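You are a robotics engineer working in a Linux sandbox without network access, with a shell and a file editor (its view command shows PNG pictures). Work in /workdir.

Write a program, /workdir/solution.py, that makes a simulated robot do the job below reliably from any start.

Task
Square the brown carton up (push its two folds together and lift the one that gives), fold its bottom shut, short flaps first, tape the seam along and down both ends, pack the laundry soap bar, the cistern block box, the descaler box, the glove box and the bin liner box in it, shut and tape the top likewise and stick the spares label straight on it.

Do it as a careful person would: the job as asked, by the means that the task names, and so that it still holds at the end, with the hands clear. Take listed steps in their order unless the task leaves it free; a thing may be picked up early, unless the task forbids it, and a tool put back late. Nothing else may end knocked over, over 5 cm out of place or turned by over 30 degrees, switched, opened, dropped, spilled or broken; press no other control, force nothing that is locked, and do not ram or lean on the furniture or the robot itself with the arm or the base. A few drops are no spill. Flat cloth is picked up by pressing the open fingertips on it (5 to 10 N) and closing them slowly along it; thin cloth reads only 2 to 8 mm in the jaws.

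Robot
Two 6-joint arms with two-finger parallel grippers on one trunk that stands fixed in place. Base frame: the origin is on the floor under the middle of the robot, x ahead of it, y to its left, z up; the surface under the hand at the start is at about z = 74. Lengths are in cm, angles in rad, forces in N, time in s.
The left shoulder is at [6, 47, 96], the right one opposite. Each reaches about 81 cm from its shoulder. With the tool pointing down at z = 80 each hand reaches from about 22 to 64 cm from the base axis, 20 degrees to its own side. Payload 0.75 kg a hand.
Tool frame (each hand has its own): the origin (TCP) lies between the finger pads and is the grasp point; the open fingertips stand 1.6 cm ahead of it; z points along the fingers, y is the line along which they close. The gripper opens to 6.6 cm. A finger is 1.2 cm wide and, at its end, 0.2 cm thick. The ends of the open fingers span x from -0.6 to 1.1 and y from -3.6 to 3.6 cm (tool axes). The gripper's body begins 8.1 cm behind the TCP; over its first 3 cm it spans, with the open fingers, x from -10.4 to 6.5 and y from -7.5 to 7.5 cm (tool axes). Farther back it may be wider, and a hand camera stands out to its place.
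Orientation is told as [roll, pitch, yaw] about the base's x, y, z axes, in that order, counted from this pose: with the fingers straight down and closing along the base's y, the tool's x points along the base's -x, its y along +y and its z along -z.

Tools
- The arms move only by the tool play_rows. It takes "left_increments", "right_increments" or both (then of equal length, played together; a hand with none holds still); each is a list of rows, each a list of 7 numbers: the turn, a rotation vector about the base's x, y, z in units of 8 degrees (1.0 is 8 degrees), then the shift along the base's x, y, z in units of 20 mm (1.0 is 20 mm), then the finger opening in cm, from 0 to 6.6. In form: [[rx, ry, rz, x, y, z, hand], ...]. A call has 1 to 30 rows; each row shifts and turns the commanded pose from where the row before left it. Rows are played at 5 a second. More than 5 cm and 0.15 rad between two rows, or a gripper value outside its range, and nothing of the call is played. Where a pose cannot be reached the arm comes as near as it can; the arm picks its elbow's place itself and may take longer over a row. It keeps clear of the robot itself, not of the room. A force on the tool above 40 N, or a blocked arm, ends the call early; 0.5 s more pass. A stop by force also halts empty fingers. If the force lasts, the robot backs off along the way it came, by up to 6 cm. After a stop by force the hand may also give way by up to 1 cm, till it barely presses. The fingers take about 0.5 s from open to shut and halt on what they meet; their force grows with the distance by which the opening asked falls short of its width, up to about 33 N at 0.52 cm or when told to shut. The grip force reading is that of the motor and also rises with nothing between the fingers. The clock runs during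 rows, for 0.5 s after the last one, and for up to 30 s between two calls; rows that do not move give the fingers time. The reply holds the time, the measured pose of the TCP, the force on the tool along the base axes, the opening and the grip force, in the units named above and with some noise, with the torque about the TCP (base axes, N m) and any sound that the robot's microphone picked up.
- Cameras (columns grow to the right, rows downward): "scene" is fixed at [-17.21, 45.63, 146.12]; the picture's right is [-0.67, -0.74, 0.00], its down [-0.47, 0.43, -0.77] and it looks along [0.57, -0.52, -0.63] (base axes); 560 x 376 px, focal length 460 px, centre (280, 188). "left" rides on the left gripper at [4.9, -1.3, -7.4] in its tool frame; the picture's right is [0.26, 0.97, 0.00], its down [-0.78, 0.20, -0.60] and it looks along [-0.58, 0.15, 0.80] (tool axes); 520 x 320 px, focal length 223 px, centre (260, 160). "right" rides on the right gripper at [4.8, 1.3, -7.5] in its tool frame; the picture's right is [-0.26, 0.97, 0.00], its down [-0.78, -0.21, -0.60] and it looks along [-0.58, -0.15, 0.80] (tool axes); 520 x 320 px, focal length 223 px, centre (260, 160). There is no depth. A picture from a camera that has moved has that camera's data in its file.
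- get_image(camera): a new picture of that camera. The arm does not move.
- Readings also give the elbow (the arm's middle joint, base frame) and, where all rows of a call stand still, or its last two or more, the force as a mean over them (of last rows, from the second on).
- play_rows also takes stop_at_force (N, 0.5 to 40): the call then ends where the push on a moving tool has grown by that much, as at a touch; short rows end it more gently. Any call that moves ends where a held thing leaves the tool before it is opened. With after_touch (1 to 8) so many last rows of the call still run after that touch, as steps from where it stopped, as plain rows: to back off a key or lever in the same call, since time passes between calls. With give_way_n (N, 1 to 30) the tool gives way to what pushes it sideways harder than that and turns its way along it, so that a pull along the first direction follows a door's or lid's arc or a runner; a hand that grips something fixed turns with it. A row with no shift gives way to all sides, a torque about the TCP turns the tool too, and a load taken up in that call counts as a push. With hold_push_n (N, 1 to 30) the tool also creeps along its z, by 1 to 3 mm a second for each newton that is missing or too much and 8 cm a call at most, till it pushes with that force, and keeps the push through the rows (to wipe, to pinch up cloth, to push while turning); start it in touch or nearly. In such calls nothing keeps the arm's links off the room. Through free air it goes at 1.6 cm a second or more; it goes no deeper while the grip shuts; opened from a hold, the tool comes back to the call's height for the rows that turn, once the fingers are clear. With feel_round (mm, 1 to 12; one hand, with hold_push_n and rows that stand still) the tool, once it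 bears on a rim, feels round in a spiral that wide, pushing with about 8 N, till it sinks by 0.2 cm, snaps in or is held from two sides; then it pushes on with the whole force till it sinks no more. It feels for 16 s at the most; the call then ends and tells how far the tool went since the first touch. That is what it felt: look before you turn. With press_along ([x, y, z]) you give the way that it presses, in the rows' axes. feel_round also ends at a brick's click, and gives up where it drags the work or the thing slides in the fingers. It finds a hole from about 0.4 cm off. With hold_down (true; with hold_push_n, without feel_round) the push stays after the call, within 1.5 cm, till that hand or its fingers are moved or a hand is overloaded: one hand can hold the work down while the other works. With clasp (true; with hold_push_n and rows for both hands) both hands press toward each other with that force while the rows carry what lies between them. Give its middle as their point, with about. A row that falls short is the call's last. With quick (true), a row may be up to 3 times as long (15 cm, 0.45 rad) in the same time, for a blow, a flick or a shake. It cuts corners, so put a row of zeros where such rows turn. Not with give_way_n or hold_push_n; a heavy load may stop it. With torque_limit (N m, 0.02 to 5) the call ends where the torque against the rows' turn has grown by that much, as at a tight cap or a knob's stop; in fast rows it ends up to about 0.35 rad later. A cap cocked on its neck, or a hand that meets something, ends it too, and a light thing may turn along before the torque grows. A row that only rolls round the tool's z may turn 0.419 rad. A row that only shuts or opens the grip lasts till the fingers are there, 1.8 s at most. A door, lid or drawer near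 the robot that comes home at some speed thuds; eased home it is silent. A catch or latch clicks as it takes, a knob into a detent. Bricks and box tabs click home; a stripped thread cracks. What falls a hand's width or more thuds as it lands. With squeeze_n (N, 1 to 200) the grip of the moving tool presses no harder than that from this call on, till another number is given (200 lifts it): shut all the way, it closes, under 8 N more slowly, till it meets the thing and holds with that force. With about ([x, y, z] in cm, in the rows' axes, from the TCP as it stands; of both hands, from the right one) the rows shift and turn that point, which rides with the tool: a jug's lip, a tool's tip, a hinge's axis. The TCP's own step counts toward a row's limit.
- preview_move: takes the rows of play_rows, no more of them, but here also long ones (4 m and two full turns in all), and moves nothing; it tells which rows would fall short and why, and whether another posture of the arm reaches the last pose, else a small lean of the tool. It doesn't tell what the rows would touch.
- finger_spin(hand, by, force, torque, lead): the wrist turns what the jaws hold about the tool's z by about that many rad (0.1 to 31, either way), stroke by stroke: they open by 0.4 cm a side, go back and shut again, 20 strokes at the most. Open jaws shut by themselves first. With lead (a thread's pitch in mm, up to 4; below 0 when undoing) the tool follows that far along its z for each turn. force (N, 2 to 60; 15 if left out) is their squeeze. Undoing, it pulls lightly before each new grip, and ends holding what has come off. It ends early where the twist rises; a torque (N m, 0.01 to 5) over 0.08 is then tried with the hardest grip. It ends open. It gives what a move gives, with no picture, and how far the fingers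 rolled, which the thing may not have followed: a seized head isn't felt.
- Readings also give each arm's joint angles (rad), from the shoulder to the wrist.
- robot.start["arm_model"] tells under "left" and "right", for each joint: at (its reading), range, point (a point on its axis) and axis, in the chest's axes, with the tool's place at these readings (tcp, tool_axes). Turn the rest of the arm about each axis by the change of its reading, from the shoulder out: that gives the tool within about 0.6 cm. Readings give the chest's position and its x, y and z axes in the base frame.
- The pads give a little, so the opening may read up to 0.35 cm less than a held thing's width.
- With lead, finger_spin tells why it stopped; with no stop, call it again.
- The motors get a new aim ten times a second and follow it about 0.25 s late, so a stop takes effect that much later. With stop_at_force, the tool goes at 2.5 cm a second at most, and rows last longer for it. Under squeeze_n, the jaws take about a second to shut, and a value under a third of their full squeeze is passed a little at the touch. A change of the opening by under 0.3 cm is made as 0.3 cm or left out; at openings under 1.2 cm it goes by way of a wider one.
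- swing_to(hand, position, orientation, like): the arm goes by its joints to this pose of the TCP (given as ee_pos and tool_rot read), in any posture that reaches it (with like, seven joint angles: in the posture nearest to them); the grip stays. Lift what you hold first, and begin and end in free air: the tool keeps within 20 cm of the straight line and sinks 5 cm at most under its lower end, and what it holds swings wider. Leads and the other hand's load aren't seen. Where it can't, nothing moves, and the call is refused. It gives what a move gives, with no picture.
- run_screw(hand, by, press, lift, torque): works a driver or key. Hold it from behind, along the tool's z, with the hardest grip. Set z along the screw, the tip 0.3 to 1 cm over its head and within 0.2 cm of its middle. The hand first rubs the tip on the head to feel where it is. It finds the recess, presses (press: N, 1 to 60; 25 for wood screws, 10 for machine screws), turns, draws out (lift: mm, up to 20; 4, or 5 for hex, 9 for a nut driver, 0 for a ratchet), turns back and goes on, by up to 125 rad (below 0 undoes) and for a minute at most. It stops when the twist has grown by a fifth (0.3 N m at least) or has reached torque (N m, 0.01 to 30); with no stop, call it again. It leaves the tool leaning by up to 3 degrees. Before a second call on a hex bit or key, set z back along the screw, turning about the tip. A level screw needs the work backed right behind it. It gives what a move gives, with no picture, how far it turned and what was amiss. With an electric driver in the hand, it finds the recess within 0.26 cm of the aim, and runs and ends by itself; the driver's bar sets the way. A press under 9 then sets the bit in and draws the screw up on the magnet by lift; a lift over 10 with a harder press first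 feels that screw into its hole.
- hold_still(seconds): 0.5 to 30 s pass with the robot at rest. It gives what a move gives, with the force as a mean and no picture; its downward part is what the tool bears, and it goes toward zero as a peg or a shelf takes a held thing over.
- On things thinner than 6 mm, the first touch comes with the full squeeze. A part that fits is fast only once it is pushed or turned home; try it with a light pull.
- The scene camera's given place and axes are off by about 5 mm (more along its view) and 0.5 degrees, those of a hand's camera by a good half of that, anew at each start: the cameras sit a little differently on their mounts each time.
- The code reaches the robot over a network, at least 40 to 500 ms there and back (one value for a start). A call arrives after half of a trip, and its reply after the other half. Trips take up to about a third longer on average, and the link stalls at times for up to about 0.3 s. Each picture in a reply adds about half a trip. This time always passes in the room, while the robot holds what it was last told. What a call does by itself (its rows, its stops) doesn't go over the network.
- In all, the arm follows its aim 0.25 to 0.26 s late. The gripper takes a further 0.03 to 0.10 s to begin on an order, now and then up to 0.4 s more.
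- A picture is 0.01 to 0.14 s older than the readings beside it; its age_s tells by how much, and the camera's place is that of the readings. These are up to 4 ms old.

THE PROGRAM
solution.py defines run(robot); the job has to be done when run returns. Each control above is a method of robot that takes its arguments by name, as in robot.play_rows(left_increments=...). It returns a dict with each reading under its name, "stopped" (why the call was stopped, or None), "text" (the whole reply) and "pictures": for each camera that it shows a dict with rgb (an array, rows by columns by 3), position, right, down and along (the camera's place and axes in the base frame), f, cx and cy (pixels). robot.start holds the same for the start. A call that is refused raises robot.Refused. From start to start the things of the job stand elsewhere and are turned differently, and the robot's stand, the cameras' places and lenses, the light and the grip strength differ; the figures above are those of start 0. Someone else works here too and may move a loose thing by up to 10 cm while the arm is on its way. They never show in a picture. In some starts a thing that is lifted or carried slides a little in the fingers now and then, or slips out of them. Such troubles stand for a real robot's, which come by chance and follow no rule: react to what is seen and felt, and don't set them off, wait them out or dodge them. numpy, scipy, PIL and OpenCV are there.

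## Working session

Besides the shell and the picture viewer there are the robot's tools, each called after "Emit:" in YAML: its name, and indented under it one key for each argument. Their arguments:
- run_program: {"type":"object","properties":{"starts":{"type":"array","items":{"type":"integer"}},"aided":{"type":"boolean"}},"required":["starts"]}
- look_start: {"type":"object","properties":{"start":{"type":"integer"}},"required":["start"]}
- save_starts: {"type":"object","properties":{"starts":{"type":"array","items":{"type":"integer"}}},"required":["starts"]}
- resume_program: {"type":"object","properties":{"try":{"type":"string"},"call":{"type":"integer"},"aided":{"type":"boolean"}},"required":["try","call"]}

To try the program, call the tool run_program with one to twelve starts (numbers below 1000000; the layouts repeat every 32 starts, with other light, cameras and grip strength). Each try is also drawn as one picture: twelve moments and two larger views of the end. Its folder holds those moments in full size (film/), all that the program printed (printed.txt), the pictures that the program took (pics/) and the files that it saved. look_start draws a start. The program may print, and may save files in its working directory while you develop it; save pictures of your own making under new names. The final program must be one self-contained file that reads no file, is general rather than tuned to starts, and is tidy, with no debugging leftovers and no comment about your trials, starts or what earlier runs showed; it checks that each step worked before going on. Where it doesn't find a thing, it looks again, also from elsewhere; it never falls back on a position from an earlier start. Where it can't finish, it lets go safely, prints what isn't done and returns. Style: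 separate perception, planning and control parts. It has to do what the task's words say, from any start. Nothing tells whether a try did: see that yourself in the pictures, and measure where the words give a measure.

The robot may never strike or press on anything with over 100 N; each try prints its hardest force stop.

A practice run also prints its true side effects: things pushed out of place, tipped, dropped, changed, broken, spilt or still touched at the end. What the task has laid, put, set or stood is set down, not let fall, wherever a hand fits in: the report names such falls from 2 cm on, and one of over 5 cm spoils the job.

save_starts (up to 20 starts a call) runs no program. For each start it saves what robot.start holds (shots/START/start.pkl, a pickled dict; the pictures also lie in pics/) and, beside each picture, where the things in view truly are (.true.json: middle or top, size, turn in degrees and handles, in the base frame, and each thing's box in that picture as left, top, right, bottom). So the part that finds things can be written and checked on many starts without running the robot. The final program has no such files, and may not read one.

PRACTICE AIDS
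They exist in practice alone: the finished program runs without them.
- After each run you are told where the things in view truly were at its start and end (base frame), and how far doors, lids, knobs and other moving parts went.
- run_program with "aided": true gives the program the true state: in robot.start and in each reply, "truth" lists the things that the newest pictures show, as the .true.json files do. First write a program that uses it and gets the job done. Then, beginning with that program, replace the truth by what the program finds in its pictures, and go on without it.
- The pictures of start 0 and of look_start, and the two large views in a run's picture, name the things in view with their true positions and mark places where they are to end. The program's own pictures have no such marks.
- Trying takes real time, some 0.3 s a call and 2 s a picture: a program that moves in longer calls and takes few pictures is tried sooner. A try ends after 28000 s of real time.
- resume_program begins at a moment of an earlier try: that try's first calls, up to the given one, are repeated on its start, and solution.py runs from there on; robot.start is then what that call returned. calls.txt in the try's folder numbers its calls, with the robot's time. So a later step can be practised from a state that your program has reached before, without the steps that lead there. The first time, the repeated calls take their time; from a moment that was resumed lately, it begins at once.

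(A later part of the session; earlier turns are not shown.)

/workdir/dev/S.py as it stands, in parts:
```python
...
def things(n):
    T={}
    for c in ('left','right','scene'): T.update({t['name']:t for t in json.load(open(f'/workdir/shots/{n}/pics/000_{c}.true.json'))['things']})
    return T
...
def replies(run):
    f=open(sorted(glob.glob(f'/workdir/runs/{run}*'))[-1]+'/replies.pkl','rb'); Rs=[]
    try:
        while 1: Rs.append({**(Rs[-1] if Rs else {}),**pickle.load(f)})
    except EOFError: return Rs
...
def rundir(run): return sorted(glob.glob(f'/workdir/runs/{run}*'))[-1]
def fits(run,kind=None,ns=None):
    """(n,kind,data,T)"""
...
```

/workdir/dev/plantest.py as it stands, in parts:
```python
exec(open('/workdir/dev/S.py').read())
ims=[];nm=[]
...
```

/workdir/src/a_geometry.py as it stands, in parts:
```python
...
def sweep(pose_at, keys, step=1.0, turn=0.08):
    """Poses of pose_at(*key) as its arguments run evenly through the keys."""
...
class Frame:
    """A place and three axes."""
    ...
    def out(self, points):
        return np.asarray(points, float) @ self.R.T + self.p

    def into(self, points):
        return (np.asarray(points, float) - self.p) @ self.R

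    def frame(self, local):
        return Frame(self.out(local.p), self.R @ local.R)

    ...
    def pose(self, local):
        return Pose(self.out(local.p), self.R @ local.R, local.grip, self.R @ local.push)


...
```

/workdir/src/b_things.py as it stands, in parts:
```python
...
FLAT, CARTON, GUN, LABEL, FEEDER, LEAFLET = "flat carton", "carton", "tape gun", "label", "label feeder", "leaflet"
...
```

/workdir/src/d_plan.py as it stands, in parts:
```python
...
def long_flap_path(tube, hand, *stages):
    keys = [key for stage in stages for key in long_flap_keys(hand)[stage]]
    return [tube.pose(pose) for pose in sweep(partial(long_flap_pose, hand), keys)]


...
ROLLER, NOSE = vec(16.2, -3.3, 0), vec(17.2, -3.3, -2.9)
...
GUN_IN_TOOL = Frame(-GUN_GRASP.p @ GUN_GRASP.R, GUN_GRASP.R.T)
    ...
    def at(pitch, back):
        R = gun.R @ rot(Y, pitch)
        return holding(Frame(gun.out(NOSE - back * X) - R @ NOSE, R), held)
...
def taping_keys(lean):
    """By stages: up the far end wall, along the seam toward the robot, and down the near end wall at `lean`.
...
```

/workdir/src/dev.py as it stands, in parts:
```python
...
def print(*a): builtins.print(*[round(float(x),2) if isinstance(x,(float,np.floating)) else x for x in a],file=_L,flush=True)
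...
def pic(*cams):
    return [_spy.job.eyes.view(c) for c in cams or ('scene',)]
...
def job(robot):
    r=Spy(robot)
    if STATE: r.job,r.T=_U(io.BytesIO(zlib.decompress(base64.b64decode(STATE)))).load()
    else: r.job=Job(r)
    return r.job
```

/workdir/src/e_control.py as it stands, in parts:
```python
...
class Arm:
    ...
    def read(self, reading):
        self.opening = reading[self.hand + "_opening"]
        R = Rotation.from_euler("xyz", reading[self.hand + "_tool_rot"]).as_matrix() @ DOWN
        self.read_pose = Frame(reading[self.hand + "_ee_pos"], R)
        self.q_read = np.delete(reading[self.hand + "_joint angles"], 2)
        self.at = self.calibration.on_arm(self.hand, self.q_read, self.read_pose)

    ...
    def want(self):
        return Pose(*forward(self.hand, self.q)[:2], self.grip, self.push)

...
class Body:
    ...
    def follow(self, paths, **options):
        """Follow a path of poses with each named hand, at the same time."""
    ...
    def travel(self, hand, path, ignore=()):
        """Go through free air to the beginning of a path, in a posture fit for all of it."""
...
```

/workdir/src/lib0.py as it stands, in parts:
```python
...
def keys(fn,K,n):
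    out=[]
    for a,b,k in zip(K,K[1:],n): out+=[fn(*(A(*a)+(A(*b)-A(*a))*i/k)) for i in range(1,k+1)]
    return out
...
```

```bash
cd /workdir; cat src/dev.py src/devend.py; cat dev/go dev/b dev/l dev/r dev/v; cat dev/S.py
```

```text
# ---- dev ----
import builtins, pickle, time, sys, io, base64, zlib, functools
np.set_printoptions(precision=2,suppress=True,linewidth=200)
_L=open('log.txt','w')
def print(*a): builtins.print(*[round(float(x),2) if isinstance(x,(float,np.floating)) else x for x in a],file=_L,flush=True)
def dbg(*a): print('   .',_spy.n,*a)
_S=open('replies.pkl','wb'); _K=open('states.pkl','wb'); _F=open('fits.pkl','wb')
class _P(pickle.Pickler):
    def persistent_id(s,o):
        if isinstance(o,type) and o.__module__==Frame.__module__: return o.__name__
        if isinstance(o,Spy): return '_spy'
class _U(pickle.Unpickler):
    def persistent_load(s,n): return globals()[n]
def _dumps(o): f=io.BytesIO(); _P(f).dump(o); return zlib.compress(f.getvalue(),1)
View.__getstate__=lambda v:{**v.__dict__,'known':{},'hsv':None,'rgb':None}
class Spy:
    def __init__(s,r):
        global _spy; _spy=s; s.r=r; s.start=r.start; s.Refused=r.Refused; s.T={}; s.n=FROM; s.np=0; s.job=None; s.note(r.start)
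    def save(s): pickle.dump((s.n,_dumps((s.job,s.T))),_K); _K.flush()
    def note(s,o):
        s.new={t['name']:dict(t,n=s.n) for t in o.get('truth') or []}; s.T.update(s.new)
        pickle.dump({k:v for k,v in o.items() if k!='pictures'},_S); _S.flush()
    def __getattr__(s,k):
        def f(**kw):
            o=getattr(s.r,k)(**kw); s.n+=1; s.note(o); s.np+=k=='get_image'
            if k!='get_image':
                e=[l[:200] for l in o['text'].split('\n') if l and not l.startswith(('left_','right_','chest','clock','left joints','right joints','stops so')) and 'squeeze' not in l and 'rip' not in l.split()[1:3]]
                if e: print('  !',s.n,e)
            return o
        return f
def pic(*cams):
    return [_spy.job.eyes.view(c) for c in cams or ('scene',)]
def fr(f): return None if f is None else f'({f.p[0]:.1f} {f.p[1]:.1f} {f.yaw:.0f})'
def true_of(name):
    T=_spy.T
    if name in ITEMS and name in T: return upright(*T[name]['centre'],T[name]['yaw'])
    if name==FLAT and 'brown carton' in T: t=T['brown carton']; R=rot(Z,t['yaw']); return Frame(vec(*t['centre'][:2],74)+8.5*R[:,0],R)
    if name==GUN and 'red tape gun' in T: g=T['red tape gun']; R=rot(Z,g['yaw']); return Frame(g['handles'][0]+R@vec(7.25,0,0),R)
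    if name==LABEL and 'spares label' in T: t=T['spares label']; return upright(*t['centre'],t['yaw']+90)
def err(name,f):
    t=true_of(name)
    return '' if t is None or f is None else f'e({f.p[0]-t.p[0]:.1f} {f.p[1]-t.p[1]:.1f} {wrap(f.yaw-t.yaw):.0f})'
def hinges():
    return ' '.join(''.join(w[0] for w in n.split()[2:4])+f"{t['now']:.0f}" for n,t in sorted(_spy.T.items(),key=lambda a:a[0].split()[3:]+a[0].split()) if 'now' in t and abs(t['now'])>2.5 and 'right wall' not in n and 'back wall' not in n)
def carton_true():
    g=lambda n:_spy.T.get('brown carton'+n); P=[p for p in ((g(''),g(' back wall')),(g(' left wall'),g(' right wall'))) if None not in p]
    if P: a,b=max(P,key=lambda p:min(p[0]['n'],p[1]['n'])); return (vec(*a['centre'])+b['centre'])/2
def _wrap(cls,name,before=None,after=None):
    f=getattr(cls,name) if cls else globals()[name]
    @functools.wraps(f)
    def g(*a,**k):
        if before: before(*a,**k)
        o=f(*a,**k)
        if after: after(o,*a,**k)
        return o
    setattr(cls,name,g) if cls else globals().__setitem__(name,g)
def _step(name):
    def before(s,*a,**k): _spy.save(); print(_spy.n,name,*[x[:7] if isinstance(x,str) else x for x in a if isinstance(x,(str,int,float,np.number))])
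    _wrap(Job,name,before)
for _n in STEPS:
    if hasattr(Job,_n): _step(_n)
def _rec(kind,*data): pickle.dump((_spy.n,kind,_dumps((data,_spy.T,_spy.job.eyes.white))),_F); _F.flush()
_wrap(Body,'picture',after=lambda v,*a:setattr(v,'k',_spy.np))
def _found(o,s,name,*a,**k):
    t=true_of(name)
    if t is not None and not alike(Frame((*o.p[:2],t.p[2]),o.R),t,.8,3) or VERB: print('   f',_spy.n,name[:7],fr(o),err(name,o))
_wrap(Eyes,'find',after=_found)
def _finder(name,f):
    def g(views):
        o=f(views); _rec(name,views,o)
        if o is None: print('   none',_spy.n,name,len(views))
        return o
    return g
Eyes.FINDERS={n:_finder(n,f) for n,f in Eyes.FINDERS.items()}
_wrap(Eyes,'survey',after=lambda o,s:print('  ',*[n[:3]+fr(f)+err(n,f) for n,f in s.world.things.items() if n not in (FEEDER,*ITEMS)]))
def _carton(o,guess,views):
    _rec('carton',views,o,guess); t=carton_true()
    print('   c',_spy.n,len(views),*(('none',t) if o is None else (fr(footing(o)),f'sh{o.shear:.0f}',o.flaps.round().astype(int),'' if t is None else f'e{(o.p-t).round(1)} y{_spy.T["brown carton"]["yaw"]}')),hinges())
_wrap(None,'find_carton',after=_carton)
def _held(o,shape,tool,held,views):
    _rec('held',views,o,tool,held)
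    if o is None or not alike(o,held,.5,4) or VERB: print('   h',_spy.n,o and ((o.p-held.p).round(1),round(np.degrees(to_rotvec(o.R@held.R.T)[1]))))
_wrap(None,'find_held',after=_held)
def job(robot):
    r=Spy(robot)
    if STATE: r.job,r.T=_U(io.BytesIO(zlib.decompress(base64.b64decode(STATE)))).load()
    else: r.job=Job(r)
    return r.job

_run=run
def run(robot):
    import traceback
    try: _run(robot)
    except Exception as e: print('EXC',repr(e),[(f.name,f.lineno) for f in traceback.extract_tb(e.__traceback__)[1:]])
#!/bin/bash
# go [RUN CALL STEP]
cd /workdir; dev/b $1 $2 <<F
def run(robot):
    J=job(robot)
    for n,s in J.steps()[${3:-0}:$4]: s()
F
#!/bin/bash
# b [k] [RUN CALL]
rm -f /workdir/v/a.png
cd /workdir; if [ "$1" = k ]; then shift; else cat > src/exp.py; fi
python3 - $1 $2 > /tmp/state.py <<'P'
import sys,glob,pickle,base64
st=None; n=int(sys.argv[2]) if len(sys.argv)>2 else 0
if n:
    try:
        f=open(sorted(glob.glob(f'runs/{sys.argv[1]}*'))[0]+'/states.pkl','rb')
        while st is None:
            k,s=pickle.load(f)
            if k==n: st=base64.b64encode(s).decode()
    except (OSError,EOFError): print('no state',file=sys.stderr)
print(f'\nFROM={n}; STATE={st!r}; VERB=0')
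print("STEPS='park pack slide_flat square_up stand_up carry turn_over shut_and_tape fold_short_flap shut_long_flaps turn_gun take_gun put_gun_back tape_seam stick_label'.split()")
P
cat src/[a-f]*_*.py /tmp/state.py src/dev.py src/exp.py src/devend.py > solution.py
#!/bin/bash
d=$(ls -d /workdir/runs/* | sort -V | tail -1); echo $d $(tail -1 $d/calls.txt); sed "s/ None None None//; s/bb=90 //; s/fb=90 //; s/lb=90 //; s/rb=90 //; s/np.float64//g; s/array//g" $d/log.txt | cut -c1-${1:-200}
#!/usr/bin/env python3
"""r RUN a b [hand]: readings"""
import sys,glob,pickle,numpy as np
np.set_printoptions(precision=1,suppress=True,linewidth=200)
d=sorted(glob.glob(f'/workdir/runs/{sys.argv[1]}*'))[-1]; f=open(d+'/replies.pkl','rb'); Rs=[]
try:
    while 1: Rs.append(pickle.load(f))
except EOFError: pass
calls=[l.split() for l in open(d+'/calls.txt') if l[0].isdigit() or l.strip()[0].isdigit()]; off=int(calls[-1][0])-(len(Rs)-1); kind={int(c[0]):c[-1] for c in calls}
for n in range(int(sys.argv[2]),int(sys.argv[3])+1):
    o=Rs[n-off]
    if kind.get(n)=='get_image': continue
    print(n,kind.get(n,'')[:5],o.get('clock'),*[f"{h[0]}{np.array(o[h+'_ee_pos'])} F{np.array(o[h+'_contact_force']).round().astype(int)} o{o[h+'_opening']}" for h in (sys.argv[4:] or ('left','right'))],o.get('heard') or '')
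#!/usr/bin/env python3
"""v [cols] [scale] [slice] : montage of the pictures of the newest run (hand pictures turned upright)"""
import sys,glob,os,json
sys.path.insert(0,'/workdir/dev')
from mont import mont
from PIL import Image
run=os.environ.get('RUN')
run=sorted(glob.glob(f'/workdir/runs/{run}*'))[-1] if run else max(glob.glob('/workdir/runs/*'),key=lambda d:int(os.path.basename(d).split('_')[0]))
f=sorted([x for x in glob.glob(run+'/pics/*.png') if '/000_' not in x],key=lambda x:int(os.path.basename(x).split('_')[0]))
cols=int(sys.argv[1]) if len(sys.argv)>1 else 3; sc=float(sys.argv[2]) if len(sys.argv)>2 else 1
if len(sys.argv)>3:
    a=sys.argv[3]
    if ':' in a: f=eval('f['+a+']')
    elif a.isalpha(): f=[x for x in f if a in os.path.basename(x)]
    elif '-' in a: lo,hi=map(int,a.split('-')); f=[x for x in f if lo<=int(os.path.basename(x).split('_')[0])<=hi]
    else: f=[x for x in f if int(os.path.basename(x).split('_')[0]) in eval('['+a+']')]
ims=[]
for x in f:
    i=Image.open(x).convert('RGB')
    j=x[:-4]+'.json'
    if os.path.exists(j) and json.load(open(j))['down'][2]>0: i=i.rotate(180)
    ims.append(i)
print(run,len(f))
mont(ims,'/workdir/v/a.png',cols,sc,[os.path.basename(x) for x in f])
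import glob,pickle,time,sys,json,os
exec(''.join(open(f).read() for f in sorted(glob.glob('/workdir/src/[a-f]*_*.py'))))
np.set_printoptions(precision=2,suppress=True,linewidth=200)
def things(n):
    T={}
    for c in ('left','right','scene'): T.update({t['name']:t for t in json.load(open(f'/workdir/shots/{n}/pics/000_{c}.true.json'))['things']})
    return T
def flat_of(n):
    t=things(n)['brown carton inside']; R=rot(Z,t['yaw']); return Frame(vec(*t['top'][:2],74)+R@vec(8.5,4.8,0),R)
def replies(run):
    f=open(sorted(glob.glob(f'/workdir/runs/{run}*'))[-1]+'/replies.pkl','rb'); Rs=[]
    try:
        while 1: Rs.append({**(Rs[-1] if Rs else {}),**pickle.load(f)})
    except EOFError: return Rs
def cal10():
    C=Calibration(); C.offset={'right':np.radians([-.99,-.12,.15,3.49,-.5,-.76]),'left':np.radians([-1.54,-.11,-.39,4.38,2.31,-3.63])}; C.foot={'right':vec(-.09,-.36,.03),'left':vec(.37,.17,-.05)}; return C
def run_view(run,name,C=None):
    from PIL import Image
    f=sorted(glob.glob(f'/workdir/runs/{run}*'))[-1]+'/pics/'+name; j=json.load(open(f+'.json')); j['rgb']=np.array(Image.open(f+'.png').convert('RGB')); cam=name.split('_')[1]; q=None
    if cam!='scene':
        def d(r):
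            R=Rotation.from_euler('xyz',r[cam+'_tool_rot']).as_matrix()@DOWN; return np.linalg.norm(R@camera_mount(cam).p+r[cam+'_ee_pos']-j['position'])
        q=np.delete(min(replies(run),key=d)[cam+'_joint angles'],2)
    v=View(cam,j,q); return C.correct(v) if C else v
def rectify(v,o,u,w,nu,nw,s=20):
    g=np.mgrid[0:nw*s,0:nu*s]/s; P=o+g[1][...,None]*u+g[0][...,None]*w; m=v.project(P).astype(np.float32); return cv2.remap(v.rgb,m[...,0],m[...,1],cv2.INTER_LINEAR)
def show(ims,cols=3,sc=1,names=None):
    sys.path.insert(0,'/workdir/dev'); from mont import mont; from PIL import Image
    mont([Image.fromarray(np.ascontiguousarray(i)) for i in ims],'/workdir/v/a.png',cols,sc,names or ['']*len(ims))
COL={'laundry soap bar':(230,200,0),'cistern block box':(0,80,220),'descaler box':(0,160,60),'glove box':(240,100,160),'bin liner box':(130,60,190),'label feeder':(60,60,60),'spares label':(170,170,170),'red tape gun':(220,0,0)}
def blocks_of(n):
    T=things(n); B={k:Block(t['centre'],rot(Z,t['yaw']),t['size']) for k,t in T.items() if 'tilt' in t and 'brown carton' not in k}
    if 'label feeder' not in B and 'spares label' in B: l=B['spares label']; B['label feeder']=Block(l.out((0,2.5,-3.75)),l.R,(12,11.8,7.5))
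    return B
def top_map(B,s=3):
    im=np.full((70*s,130*s,3),255,np.uint8); px=lambda P:np.round(np.c_[(55-P[:,1])*s,(85-P[:,0])*s]).astype(np.int32)
    for x in range(20,85,10): cv2.line(im,(0,(85-x)*s),(130*s,(85-x)*s),(225,225,225) if x!=40 else (190,190,190))
    for y in range(-70,55,10): cv2.line(im,((55-y)*s,0),((55-y)*s,70*s),(225,225,225) if y else (190,190,190))
    for k,b in B.items():
        P=px(b.out(np.array([(1,1,0),(1,-1,0),(-1,-1,0),(-1,1,0)])*b.size/2))
        cv2.fillPoly(im,[P],COL[k]) if k in COL else cv2.polylines(im,[P],True,(150,90,30) if 'flat' in k else (0,0,0))
    return im,px
class W0:
    table=74
    def __init__(s,n): s.things=blocks_of(n)
def start_views(n):
    s=pickle.load(open(f'/workdir/shots/{n}/start.pkl','rb'))
    return {c:View(c,p,None if c=='scene' else np.delete(s[c+'_joint angles'],2)) for c,p in s['pictures'].items()}
def survey(s):
    """calibrated survey views, truth, calibration, track points"""
    f=sorted(glob.glob(f'/workdir/runs/*_start{s}/views.pkl'))[-1]; D,T=pickle.load(open(f,'rb')); V=[View(n,p,q) for n,q,p in D]
    hid={h:finger_mask([v for v in V if v.name==h]) for h in HANDS}
    if not os.path.exists(f+'.cal'):
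        t=time.time(); C,n,tr,miss=calibrate(V,hid); print(s,n,'t',round(time.time()-t,1),'median miss',np.median(miss).round(2),np.bincount(tr.owner[miss<1]))
        for h in HANDS: print('  ',h,np.degrees(C.offset[h]),C.foot[h],C.mount[h].p)
        pickle.dump(({k:(m.p,m.R) for k,m in C.mount.items()},C.foot,C.offset,tr.points[np.unique(tr.track[miss<1])]),open(f+'.cal','wb'))
    m,foot,off,pts=pickle.load(open(f+'.cal','rb')); C=Calibration(); C.mount={k:Frame(*a) for k,a in m.items()}; C.foot,C.offset=foot,off
    for v in V: v.hidden=hid.get(v.name)
    return [C.correct(v) for v in V],T,C,pts
SURV=sorted({int(f.split('start')[1].split('/')[0]) for f in glob.glob('/workdir/runs/*/views.pkl')})
def balanced(V):
    W={c:table_colour([v for v in V if v.name==c]) for c in {v.name for v in V}}
    return [v.balance(W[v.name]) for v in V]
def true_frames(T):
    F={n:Block(T[n]['centre'],rot(Z,T[n]['yaw']),T[n]['size']) for n in ITEMS}
    t=T['brown carton inside']; R=rot(Z,t['yaw']); F['flat']=Frame(vec(*t['top'][:2],74)+R@vec(8.5,4.8,0),R)
    t=T['red tape gun']; R=rot(Z,t['yaw']); F['gun']=Frame(t['handles'][0]+R@vec(7.25,0,0),R)
    t=T['spares label']; F['label']=upright(*t['centre'],t['yaw']+90); return F
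def overlay(fit,views=None,col=(0,0,255)):
    ims=[]
    for v in views or fit.views:
        im=v.rgb.copy()
        for c,O in fit.shape(v.p,*fit.values).items():
            for o in O:
                if v.into(o)[:,2].min()>1: cv2.polylines(im,[cv2.convexHull(np.int32(16*v.project(o)))],True,col,1,cv2.LINE_AA,4)
        ims.append(im if v.name=='scene' else im[::-1,::-1])
    return ims
def world_of(n):
    d=pickle.load(open('/workdir/dev/lay.pkl','rb'))[n]; w=World(); g=list(d['gun']); g[3]=g[3] if abs(g[3])<25 else 8
    L=upright(*d['leaf'][:2],74,d['leaf'][2]).frame(Frame((-10,0,0),rot(Y,30))).block(span((0,-23,-1),(10,23,31)))
    w.things={FLAT:upright(*d['flat']),GUN:upright(*g),LEAFLET:L,FEEDER:upright(*d['label']),LABEL:upright(*d['label']),**{k:Block(c,rot(Z,y),ITEMS[k].size) for k,(c,y) in d['items'].items()}}
    ys=[f.p[1] for f in w.things.values()]; w.outline=cv2.convexHull(np.float32([(x,y) for x in (21,90) for y in (min(ys)-9,max(max(ys)+6,48))])); return w
def world_map(w,extra=(),s=3):
    im=np.full((75*s,135*s,3),255,np.uint8); px=lambda P:np.round(np.c_[(58-P[:,1])*s,(85-P[:,0])*s]).astype(np.int32)
    for P,c in extra:
        for p in px(P[P[:,2]<78.5]): cv2.circle(im,p.tolist(),0,c)
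    for k in w.things:
        for b in w.bulk(k):
            H=cv2.convexHull(px(b.surface(50))); cv2.fillPoly(im,[H],COL[k]) if k in COL else cv2.polylines(im,[H],True,(150,90,30) if k==FLAT else (200,0,0) if k==GUN else (0,0,0))
    return im
def why(w,x): return f'[f{x.freedom:.2f} h{x.headroom:.1f} '+' '.join(f'{k[:7]}{x.gap(B):.1f}' for k,B in [('plat',[PLATFORM])]+[(k,w.bulk(k)) for k in w.things if k not in x.ignore] if x.gap(B)<1.3)+']'
def hh(hand,path,other,opose):
    """least gap between two arms"""
    qo=max(postures(other,opose),key=lambda q:q[4]); c,r=body_balls(other,qo,opose.grip); g=[]
    for q0 in entries(hand,path):
        g.append(round(min((cdist(a,c)-r-b[:,None]).min() for a,b in (body_balls(hand,q,p.grip) for q,p in zip(track(hand,path,q0),path))),1))
    return g
import io,zlib
class _U(pickle.Unpickler):
    def persistent_load(s,n): return globals().get(n)
def rundir(run): return sorted(glob.glob(f'/workdir/runs/{run}*'))[-1]
def fits(run,kind=None,ns=None):
    """(n,kind,data,T)"""
    from PIL import Image
    d=rundir(run); P=sorted([x for x in glob.glob(d+'/pics/*.png') if '/000_' not in x],key=lambda x:int(os.path.basename(x).split('_')[0])); f=open(d+'/fits.pkl','rb'); g=[l for l in open(d+'/calls.txt')][-(len(replies(run))-1):]; P=P[-sum('get_image' in l for l in g):]
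    try:
        while 1:
            n,k,b=pickle.load(f)
            if (kind and not (k in kind if not isinstance(kind,str) else k.startswith(kind))) or (ns and n not in ns): continue
            data,T,W=_U(io.BytesIO(zlib.decompress(b))).load()
            for v in data[0]:
                assert v.name in P[v.k-1],(v.name,P[v.k-1]); v.rgb=np.array(Image.open(P[v.k-1]).convert('RGB')); v.balance(W[v.name])
            yield n,k,data,T
    except EOFError: pass
```

```bash
cd /workdir; dev/r 092 204 236; ls runs | tail -12; ls dev
```

```text
204 play_ 541.5 l[25.4 -9.2 96.2] F[1 0 8] o6.46 r[ 43.6 -23.7 111.5] F[ 3  1 -6] o2.17 
207 play_ 544.8 l[25.4 -9.2 96.2] F[ 1  1 10] o6.46 r[ 52.5  -4.3 114.8] F[-14  -6  -9] o2.17 
210 play_ 551.0 l[25.4 -9.2 96.2] F[0 0 9] o6.46 r[ 52.4  -4.5 104.6] F[15  8 -5] o2.17 
213 play_ 555.7 l[25.4 -9.3 96.2] F[0 0 9] o6.42 r[ 52.1  -4.5 110.5] F[10  4 -6] o2.2 rip, rip, rip
216 play_ 560.5 l[25.4 -9.3 96.2] F[ 0 -1  9] o6.42 r[ 49.   -4.7 111.7] F[12  7  3] o2.17 rip
217 play_ 564.8 l[25.4 -9.3 96.2] F[ 0  0 10] o6.42 r[ 41.4  -4.9 111.4] F[10  6  1] o2.17 rip, rip, rip
218 play_ 570.0 l[24.9 -0.7 93.6] F[ 3 -4 11] o0.0 r[ 41.3  -4.9 111.3] F[9 4 1] o2.17 
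221 play_ 576.8 l[24.9 -0.7 93.6] F[ 2 -4 11] o0.0 r[ 29.9  -5.5 112.1] F[ 9  5 -3] o2.17 rip, rip
222 play_ 583.4 l[24.9 -0.7 93.6] F[ 2 -3 11] o0.0 r[ 18.6  -6.  112.8] F[ 6  6 -2] o2.17 
223 play_ 590.0 l[24.9 -0.7 93.6] F[ 2 -4 11] o0.0 r[  8.1  -6.5 107.1] F[1 0 1] o2.17 
224 play_ 596.4 l[24.9 -0.7 93.6] F[ 3 -3 11] o0.0 r[  2.3  -6.7 100. ] F[-1  0  1] o2.17 snap
227 play_ 600.6 l[24.9 -0.6 93.6] F[-1  1 13] o0.0 r[ 3.2 -6.7 96.5] F[ 0  2 -3] o2.28 rip
230 play_ 605.8 l[24.9 -0.6 93.6] F[-1  1 12] o0.0 r[ -0.3  -6.7 102.4] F[  0   0 -11] o2.28 
231 play_ 610.5 l[24.9 -0.6 93.6] F[-1  1 11] o0.0 r[ -1.1  -6.8 110.9] F[ -2   1 -10] o2.28 snap
232 play_ 612.3 l[ 25.3   2.5 100.4] F[ 0 -1 -5] o0.0 r[ -1.1  -6.8 110.9] F[ -1   2 -10] o2.28 
233 play_ 615.6 l[ 36.6   6.5 104.9] F[ 2 -3 -1] o6.57 r[ -1.1  -6.8 110.9] F[ -2   2 -10] o2.28 
234 swing 616.9 l[ 48.2  21.7 108.9] F[ 6 -3 -1] o6.57 r[ -1.1  -6.8 110.9] F[ -1   1 -10] o2.28 
235 play_ 620.7 l[ 39.9  45.7 104.5] F[ 6 -2  1] o6.57 r[ -1.1  -6.8 110.9] F[ -2   2 -10] o2.28 
236 play_ 624.2 l[ 30.5  46.4 103.8] F[ 3 -1  0] o6.57 r[ -1.1  -6.8 110.9] F[ 0  2 -9] o2.28 
087_start16
087_start20
087_start25
087_start29
087_start31
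087_start5
087_start8
088_start10
089_start10
090_start10
091_start10
092_start10
S.py
armfit.py
b
batest.py
calfit.py
calfit2.py
camerr.py
clear.py
dry
ed.py
go
l
lay.pkl
lens.py
mklay.py
mont.py
plantest.py
ptest.py
r
rect.py
v
z
```

```bash
cd /workdir; ls runs/092_start10/pics | grep png | tr '\n' ' '; grep -n "" runs/092_start10/calls.txt | sed -n 205,235p | cut -c1-80 | awk '{printf "%s %s %s; ", $1,$2,$NF}'; echo; cat runs/083*/log.txt | head -30; n=$(tail -1 runs/083*/calls.txt | awk '{print $1}'); dev/r 083 $((n-22)) $n
```

```text
136_scene.png 146_right.png 149_right.png 151_left.png 153_left.png 154_scene.png 164_right.png 166_right.png 169_left.png 171_left.png 172_scene.png 180_right.png 183_right.png 185_left.png 187_left.png 188_scene.png 205_right.png 207_right.png 208_scene.png 222_right.png 224_right.png 225_scene.png 227_right.png 229_right.png 230_scene.png 233_right.png 244_right.png 245_scene.png 247_right.png 248_scene.png 250_right.png 251_scene.png 253_right.png 254_scene.png 258_right.png 259_scene.png 264_right.png 265_scene.png 267_right.png 268_scene.png 282_right.png 283_scene.png 291_right.png 293_right.png 295_left.png 298_left.png 299_scene.png 313_right.png 315_right.png 317_left.png 319_left.png 320_scene.png 330_right.png 332_right.png 334_left.png 337_left.png 338_scene.png 340_right.png 342_right.png 344_left.png 346_left.png 347_scene.png 350_left.png 352_left.png 353_scene.png 355_left.png 357_left.png 359_left.png 360_scene.png 362_left.png 364_left.png 366_left.png 367_scene.png 369_left.png 371_left.png 373_left.png 374_scene.png 376_left.png 378_left.png 380_left.png 381_scene.png 205:205 541.6 get_image; 206:206 541.7 get_image; 207:207 544.8 play_rows; 208:208 544.8 get_image; 209:209 544.9 get_image; 210:210 551.0 play_rows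; 211:211 551.0 get_image; 212:212 551.1 get_image; 213:213 555.7 play_rows; 214:214 555.7 get_image; 215:215 555.8 get_image; 216:216 560.5 play_rows; 217:217 564.8 play_rows; 218:218 570.0 play_rows; 219:219 570.1 get_image; 220:220 570.1 get_image; 221:221 576.8 play_rows; 222:222 583.4 play_rows; 223:223 590.0 play_rows; 224:224 596.4 play_rows; 225:225 596.4 get_image; 226:226 596.5 get_image; 227:227 600.6 play_rows; 228:228 600.6 get_image; 229:229 600.7 get_image; 230:230 605.8 play_rows; 231:231 610.5 play_rows; 232:232 612.3 play_rows; 233:233 615.6 play_rows; 234:234 616.9 swing_to; 235:235 620.7 play_rows; 
  tube [32.96 -7.4  84.75] -3.0 2.1
  C349 0.27 l[ 0.  -0.1 -0. ] r[-0.1  0.  -0. ] [33.1, 1.3, 79.5] -3.0 90 rb=90
  C351 0 l[ 0.  -0.1 -0. ] r[-0.3  0.2 -0.1] [38.3, 1.2, 79.5] -1.0 90 rb=90
  C353 15 l[ 0.  -0.1 -0. ] r[-0.3  0.3 -0.1] [39.1, 1.2, 79.5] -1.0 90 rb=90
  tube [39.27 -7.5  84.75] -1.0 2.1
  C362 over l[-0.  -0.1 -0. ] r[0.3 0.  0.7] [39.1, 1.2, 79.5] -1.0 90 rb=90 lt=124
  tube [39.27 -7.5  84.75] -1.0 2.1
  C372 over l[-0.  -0.1 -0. ] r[0.8 1.  3.4] None None None lt=75 rt=88
short 375
  tube [38.07 -6.79 84.75] 1.0 2.1
  C386 wedge l[-0.1  0.   0.1] r[0.1 0.1 0.1] [37.6, 1.9, 79.5] 1.0 90 lt=101 rt=101
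  C388 draw l[ 0.1 -0.1 -0. ] r[0.1 0.1 0. ] [37.6, 1.9, 79.5] 1.0 90 ft=56 lt=101 rt=101
  C390 out l[ 0.1 -0.1 -0. ] r[ 0.2  0.2 -0.4] [37.6, 1.9, 79.5] 1.0 90 rb=90 ft=56 lt=89 rt=86
  C392 crease l[ 0.2  0.  -0.3] r[ 0.2  0.2 -0.3] [37.6, 2.2, 79.5] 1.0 90 rb=90 ft=89 lt=90 rt=90
  C395 shut l[ 0.  -0.1 -0.1] r[ 0.2  0.2 -0.3] [37.6, 2.2, 79.5] 1.0 90 rb=90 ft=88 lt=90 rt=90
  tube [38.07 -6.49 84.75] 1.0 2.1
  C402 crease l[-0.  -0.1 -0.3] r[ 0.2 -0.  -0.1] [37.6, 2.2, 79.5] 1.0 90 ft=90 lt=90 rt=90
  C405 shut l[-0.  -0.1 -0.3] r[-0.1  0.  -0.2] [37.6, 2.2, 79.5] 1.0 90 ft=90 lt=90 rt=90
  C407 both l[ 0.1 -0.2 -0.3] r[-0.   0.  -0.2] [37.6, 2.2, 79.5] 1.0 90 ft=89 lt=90 rt=90
  C409 off l[ 0.1 -0.2 -0.3] r[ 0.   0.1 -0.4] [37.6, 2.2, 79.5] 0.0 90 ft=89 lt=90 rt=90
long 409
  tube [37.92 -6.49 84.75] 0.0 2.1
414
  ! 429 ['heard: rip, rip, rip']
  C430 far end l[ 0.1 -0.2 -0.4] r[ 0.3 -0.  -0.3] None None None bt=90 ft=89 lt=90 rt=90
  ! 431 ['heard: rip, rip']
  ! 432 ['heard: rip, rip, rip']
  ! 434 ['heard: rip, rip, rip, rip']
  ! 435 ['heard: rip, rip']
  ! 438 ['heard: rip, rip, snap, rip']
438 play_ 988.0 l[27.5 -0.6 85.4] F[-3  3 12] o0.0 r[ 8.2 -5.2 91.3] F[ 0 -5  2] o2.32 rip, rip, snap, rip
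440 play_ 993.0 l[27.5 -0.6 85.4] F[-3  3 12] o0.0 r[ 4.8 -5.3 97.1] F[  0   0 -12] o2.24 
441 play_ 997.8 l[27.5 -0.6 85.4] F[-3  3 12] o0.0 r[  3.9  -5.4 105.4] F[  0   2 -11] o2.24 snap
442 play_ 999.6 l[27.8  2.5 92.2] F[ 4 -6 -4] o0.0 r[  3.9  -5.3 105.5] F[ -1   3 -10] o2.24 
443 play_ 1003.1 l[40.4  8.6 96.5] F[ 4 -3 -3] o6.57 r[  3.9  -5.3 105.5] F[ -1   3 -11] o2.24 
444 swing 1004.4 l[ 49.7  24.7 101.2] F[ 3 -1 -3] o6.57 r[  3.9  -5.3 105.5] F[ -1   2 -11] o2.24 
445 play_ 1011.0 l[ 30.2  46.7 103.7] F[ 2 -1 -2] o6.57 r[  3.9  -5.3 105.5] F[ -1   1 -11] o2.24 
446 play_ 1015.7 l[ 30.2  46.7 103.7] F[ 4  0 -2] o6.57 r[ 15.6  -6.7 130.3] F[-2 -3 -5] o2.2 
447 play_ 1020.3 l[ 30.2  46.7 103.7] F[ 3 -1 -2] o6.57 r[ 43.5 -23.5 112.5] F[ 8  2 -6] o2.2 
448 play_ 1024.0 l[ 30.2  46.7 103.7] F[ 4 -2 -2] o6.57 r[ 50.3 -32.2 105.7] F[ 5  0 -4] o2.2 
449 swing 1025.4 l[ 30.2  46.7 103.7] F[ 3 -1 -2] o6.57 r[ 51.4 -43.2 103.2] F[ 5  0 -2] o2.17 
450 play_ 1030.8 l[ 30.2  46.7 103.7] F[ 4 -1 -2] o6.57 r[ 31.1 -61.  113.7] F[ 0 -1 -6] o2.17 
451 play_ 1036.0 l[ 30.2  46.7 103.7] F[ 3 -1 -3] o6.57 r[ 34.  -62.4  98.3] F[-6  1 -4] o2.17 
452 play_ 1037.3 l[ 30.2  46.7 103.7] F[ 3  0 -3] o6.57 r[ 33.8 -62.5  93.3] F[ 1  0 -1] o2.17 
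453 play_ 1042.7 l[ 30.2  46.7 103.7] F[ 4 -1 -2] o6.57 r[ 40.4 -61.3  76.3] F[ 0 -1  5] o2.2 
454 play_ 1044.1 l[ 30.2  46.7 103.7] F[ 3  0 -1] o6.57 r[ 40.5 -61.4  76.3] F[ 0 -1  2] o4.98 
455 play_ 1045.8 l[ 30.2  46.7 103.7] F[ 4 -1 -2] o6.57 r[ 40.7 -61.7  84.4] F[ 0  0 -7] o4.98 
456 play_ 1050.8 l[ 30.2  46.7 103.7] F[ 3  0 -2] o6.57 r[ 38.2 -52.3  94.7] F[ 1  0 -4] o6.57 
457 play_ 1055.8 l[ 30.2  46.7 103.7] F[ 4 -1 -2] o6.57 r[ 30.2 -46.5 104.4] F[ 2 -1 -3] o6.57 
```

```bash
cd /workdir; export OMP_NUM_THREADS=1 OPENBLAS_NUM_THREADS=1; python3 - <<'E'
exec(open('/workdir/dev/S.py').read())
R=replies('092'); off=int(open(rundir('092')+'/calls.txt').readlines()[-1].split()[0])-(len(R)-1)
for n in (206,219,220,226,229):
    print(n)
    for t in R[n-off]['truth']:
        if 'tape' in t['name'] or t['name'] in('brown carton',): print('  ',{k:v for k,v in t.items() if k!='box'})
for n,k,(V,o,tool,held),T in fits('092','held'):
    print(n, tool.frame(held).out(ROLLER), o and tool.frame(o).out(ROLLER), tool.frame(held).out((-7.25,0,0)), T['red tape gun'].get('handles'), T['red tape gun']['n'])
E
RUN=092 dev/v 4 0.75 253,254,258,259,264,265,267,268
```

```text
206
   {'name': 'brown carton', 'centre': [35.9, 2.3, 87.9], 'size': [24.0, 10.6, 0.4], 'yaw': -180.0, 'tilt': 90, 'foot_top_z': [82.6, 93.2]}
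   {'name': 'red tape gun', 'centre': [45.7, -25.5, 108.2], 'size': [30.7, 12.5, 5.8], 'yaw': 65.0, 'tilt': 103, 'foot_top_z': [92.5, 123.9], 'handles': [[43.3, -26.5, 117.4]]}
219
   {'name': 'brown carton', 'centre': [35.9, 2.2, 87.9], 'size': [24.0, 10.6, 0.4], 'yaw': -180.0, 'tilt': 90, 'foot_top_z': [82.6, 93.2]}
   {'name': 'red tape gun', 'centre': [42.9, -6.3, 107.9], 'size': [30.7, 12.5, 5.8], 'yaw': 178.0, 'tilt': 90, 'foot_top_z': [91.9, 124.0], 'handles': [[42.5, -6.4, 117.4]]}
220
   {'name': 'brown carton', 'centre': [35.9, 2.2, 87.9], 'size': [24.0, 10.6, 0.4], 'yaw': -180.0, 'tilt': 90, 'foot_top_z': [82.6, 93.2]}
   {'name': 'red tape gun', 'centre': [42.9, -6.3, 107.9], 'size': [30.7, 12.5, 5.8], 'yaw': 178.0, 'tilt': 90, 'foot_top_z': [91.9, 124.0], 'handles': [[42.5, -6.4, 117.4]]}
226
   {'name': 'brown carton', 'centre': [35.9, 2.2, 87.9], 'size': [24.0, 10.6, 0.4], 'yaw': -180.0, 'tilt': 90, 'foot_top_z': [82.6, 93.2]}
   {'name': 'red tape gun', 'centre': [8.5, -7.7, 100.7], 'size': [30.7, 12.5, 5.8], 'yaw': 4.0, 'tilt': 90, 'foot_top_z': [91.3, 110.1], 'handles': [[-1.0, -8.3, 101.0]]}
229
   {'name': 'brown carton', 'centre': [35.9, 2.3, 87.9], 'size': [24.0, 10.6, 0.4], 'yaw': -179.0, 'tilt': 90, 'foot_top_z': [82.6, 93.2]}
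   {'name': 'red tape gun', 'centre': [9.4, -8.0, 96.9], 'size': [30.7, 12.5, 5.8], 'yaw': 0.0, 'tilt': 92, 'foot_top_z': [86.3, 107.5], 'handles': [[0.0, -7.9, 98.1]]}
206 [ 42.59 -19.47  94.82] [ 42.28 -20.01  94.48] [ 42.97 -26.25 117.51] [[43.3, -26.5, 117.4]] 206
209 [51.88 -5.66 97.48] [51.92 -6.19 97.33] [ 51.42  -5.47 121.16] [[51.9, -5.8, 121.0]] 209
212 [49.91 -5.98 87.59] [49.93 -6.44 87.46] [ 52.31  -5.58 111.15] [[52.7, -5.9, 111.0]] 212
215 [48.82 -5.69 93.54] [48.82 -5.53 93.1 ] [ 52.06  -5.68 117.  ] [[52.4, -6.2, 116.6]] 215
220 [35.76 -6.14 94.99] [35.7  -5.61 94.65] [ 42.15  -5.85 117.79] [[42.5, -6.4, 117.4]] 220
226 [20.3  -6.68 92.69] [20.83 -6.73 92.57] [ -1.82  -7.93 101.05] [[-1.0, -8.3, 101.0]] 226
229 [21.38 -6.69 89.41] [21.78 -5.34 89.31] [-0.81 -7.84 97.62] [[0.0, -7.9, 98.1]] 229
243 [ 45.34 -65.    84.23] [ 46.17 -64.97  84.21] [ 30.89 -62.28 102.79] [[31.7, -62.4, 102.5]] 243
/workdir/runs/092_start10 8
```

View /workdir/v/a.png

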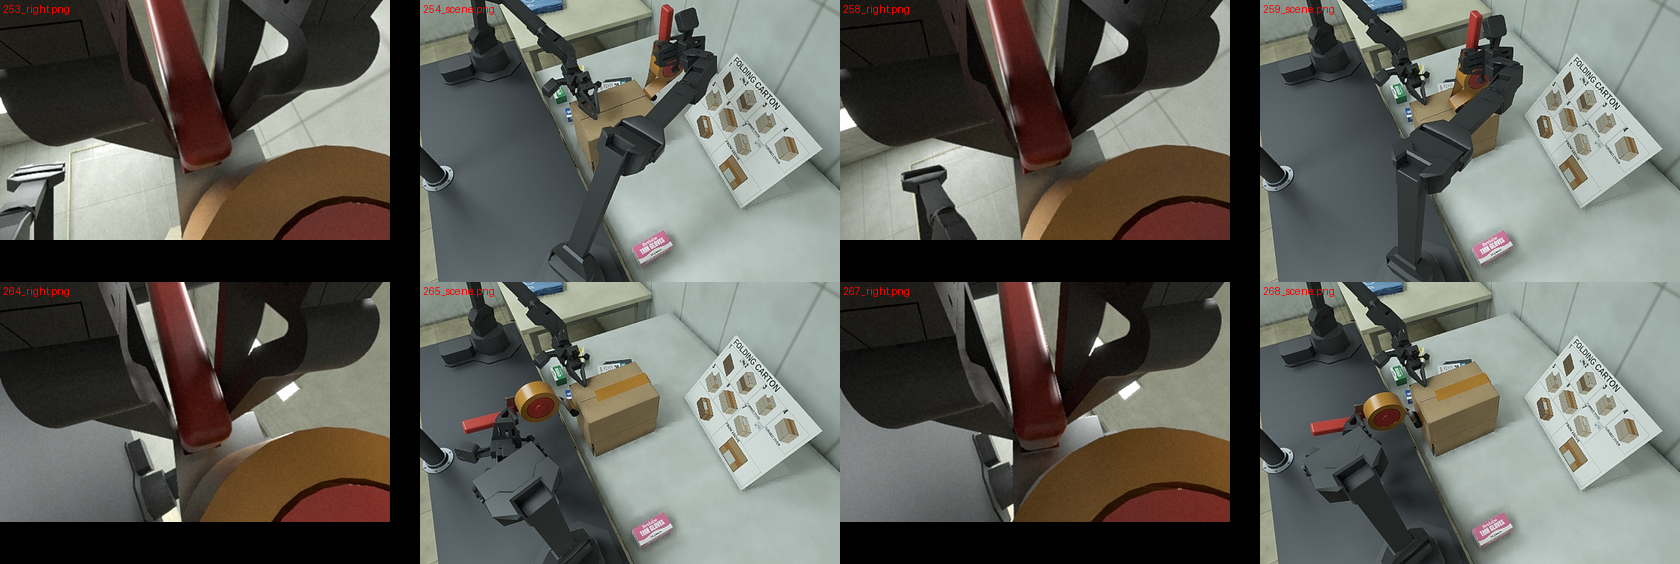

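```bash
cd /workdir; dev/b 092 204 <<'E'
def run(robot):
    J=job(robot); B=J.body; arm=J.arm['right']; rim=J.world.things[CARTON].rim; keys=taping_keys(78); held=GUN_IN_TOOL; arm.contact=held.out(ROLLER)
    def path(*st): return [rim.pose(p) for p in sweep(partial(roller_pose,held),[k for s in st for k in keys[s]],0.4,0.05)]
    def braced(stage):
        stroke, hold, along = path(stage), J.arm["left"].want, rim.R[:, 0]
        B.follow({"right": stroke, "left": [hold._replace(push=hold.push - (pose.push @ along) * 0.6 * along - abs(pose.push @ along) * 0.5 * Z) for pose in stroke]})
    B.travel('right',path(*keys),[GUN]); B.follow({'right':path('reach')},free=True); braced('far end'); B.follow({'right':path('far half')})
    B.follow({"left": long_flap_path(rim, "left", "aside")})
    P=path('near half')
    for k in range(0,60,6):
        B.follow({'right':P[k:k+6]}); print(k,rim.into(arm.at.out(arm.contact)),rim.into(Frame(*arm.want[:2]).out(arm.contact)),B.reply['right_contact_force'],B.reply.get('heard'))
        if k%12==6: pic('left')
    pic('scene')
E
```

```text
(no output)
```

Emit:
resume_program:
  try: "092_start10"
  call: 204
  aided: true

```text
start 10: the program ran to its end; ended at 587 s after 22 calls; force stops 0; side effects: sp carton front bottom is still touched; sp gun is still touched; picture: runs/093_start10/film.png
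truly, at the start (base frame, cm): brown carton middle [38.3, -12.6, 74.2], turned -81.0 degrees; laundry soap bar middle [36.8, 33.6, 75.7], turned 66.0 degrees; brown carton inside top [33.6, -13.3, 82.8], turned -81.0 degrees; cistern block box middle [28.8, 13.2, 75.5], turned -10.0 degrees; descaler box middle [25.2, 26.7, 75.8], turned -92.0 degrees; glove box middle [28.2, -46.0, 75.9], turned 1.0 degrees; bin liner box middle [47.2, -48.7, 76.0], turned 1.0 degrees; spares label middle [44.1, 13.5, 81.5], turned -108.0 degrees; brown carton back bottom flap middle [31.3, -30.8, 75.2], turned to 0.0 degrees (shut 90.0, open 0.0); brown carton back wall middle [40.9, -29.3, 75.2], turned to 178.0 degrees (shut 90.0, open 0.0); brown carton front bottom flap middle [28.7, -14.0, 74.2], turned to 0.0 degrees (shut 90.0, open 0.0); brown carton left bottom flap middle [28.6, -10.5, 74.9], turned to 0.0 degrees (shut 90.0, open 0.0); brown carton left wall middle [37.7, -9.1, 74.9], turned to 2.0 degrees (shut 90.0, open 0.0); brown carton back top flap middle [50.4, -27.9, 75.2], turned to 0.0 degrees (shut 90.0, open 0.0); brown carton front top flap middle [47.8, -11.1, 74.2], turned to 0.0 degrees (shut 90.0, open 0.0); brown carton left top flap middle [46.9, -7.7, 74.9], turned to 0.0 degrees (shut 90.0, open 0.0)
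truly, at the end (base frame, cm): brown carton middle [35.9, 2.3, 87.9], turned -180.0 degrees; brown carton inside top [36.0, -6.4, 92.6], turned -180.0 degrees; glove box middle [28.2, -46.1, 75.9], turned 1.0 degrees; spares label middle [44.1, 13.5, 81.5], turned -108.0 degrees; brown carton right bottom flap middle [27.8, -6.6, 92.8], turned to 90.0 degrees (shut 90.0, open 0.0); red tape gun middle [22.6, -7.1, 110.2], turned 4.0 degrees; brown carton front bottom flap middle [35.9, -2.0, 93.2], turned to 90.2 degrees (shut 90.0, open 0.0); brown carton right wall middle [23.5, -6.5, 87.9], turned to 87.9 degrees (shut 90.0, open 0.0); brown carton back bottom flap middle [35.4, -10.8, 93.2], turned to 90.2 degrees (shut 90.0, open 0.0); brown carton left bottom flap middle [43.5, -6.2, 92.8], turned to 90.0 degrees (shut 90.0, open 0.0); brown carton right top flap middle [23.5, -6.5, 78.7], turned to -0.0 degrees (shut 90.0, open 0.0); brown carton back wall middle [35.4, -15.1, 87.9], turned to 92.1 degrees (shut 90.0, open 0.0); brown carton front top flap middle [35.9, 2.1, 78.3], turned to 1.7 degrees (shut 90.0, open 0.0); brown carton back top flap middle [35.4, -15.0, 78.3], turned to 0.6 degrees (shut 90.0, open 0.0); label feeder middle [46.5, 12.7, 77.7], turned -108.0 degrees
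truly, parts that move: brown carton back bottom flap turns from 90 (shut) to 0 (open) degrees: 0 at the start, -2.1 to 90.3 on the way, 90.2 at the end; brown carton back wall turns from 90 (shut) to 0 (open) degrees: 178 at the start, 92.1 to 178 on the way, 92.1 at the end; brown carton front bottom flap turns from 90 (shut) to 0 (open) degrees: 0 at the start, 0 to 90.3 on the way, 90.2 at the end; brown carton left bottom flap turns from 90 (shut) to 0 (open) degrees: 0 at the start, 0 to 138.1 on the way, 90 at the end; brown carton left wall turns from 90 (shut) to 0 (open) degrees: 2 at the start, 2 to 87.9 on the way, 87.9 at the end; brown carton back top flap turns from 90 (shut) to 0 (open) degrees: 0 at the start, -0.2 to 2.3 on the way, 0.6 at the end; brown carton front top flap turns from 90 (shut) to 0 (open) degrees: 0 at the start, 0 to 2.5 on the way, 1.7 at the end; brown carton left top flap turns from 90 (shut) to 0 (open) degrees: 0 at the start, 0 to 0 on the way, 0 at the end
```

```bash
cd /workdir; dev/l; dev/v 3 1
```

```text
/workdir/runs/093_start10 226 587.2 s get_image
  ! 209 ['heard: rip, rip, rip']
0 [-0.79  0.19  1.93] [-0.75  0.    1.6 ] [9.5, 4.6, 0.5] rip
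6 [-3.08  0.08  1.93] [-2.85  0.    1.6 ] [9.5, 5.4, 0.5] rip
12 [-5.09  0.08  1.96] [-4.95 -0.    1.6 ] [8.0, 5.1, -1.9] None
18 [-6.82  0.07  1.96] [-6.71 -0.    1.6 ] [7.3, 5.6, -1.8] None
24 [-8.47  0.07  1.94] [-8.13 -0.    1.6 ] [6.8, 6.1, -2.6] None
30 [-9.93 -0.05  1.95] [-9.55 -0.    1.6 ] [6.7, 5.7, -2.1] None
36 [-11.5    0.03   1.94] [-10.96  -0.     1.6 ] [6.5, 4.8, -1.5] None
42 [-11.75  -0.01   2.1 ] [-11.2  -0.    1.6] [6.1, 6.5, -3.0] None
48 [-11.43   0.16   2.51] [-11.2   0.    1.6] [5.0, 6.6, -2.2] None
54 [-11.38   0.12   2.59] [-11.23  -0.     1.6 ] [5.2, 6.5, -2.9] None
/workdir/runs/093_start10 6
```

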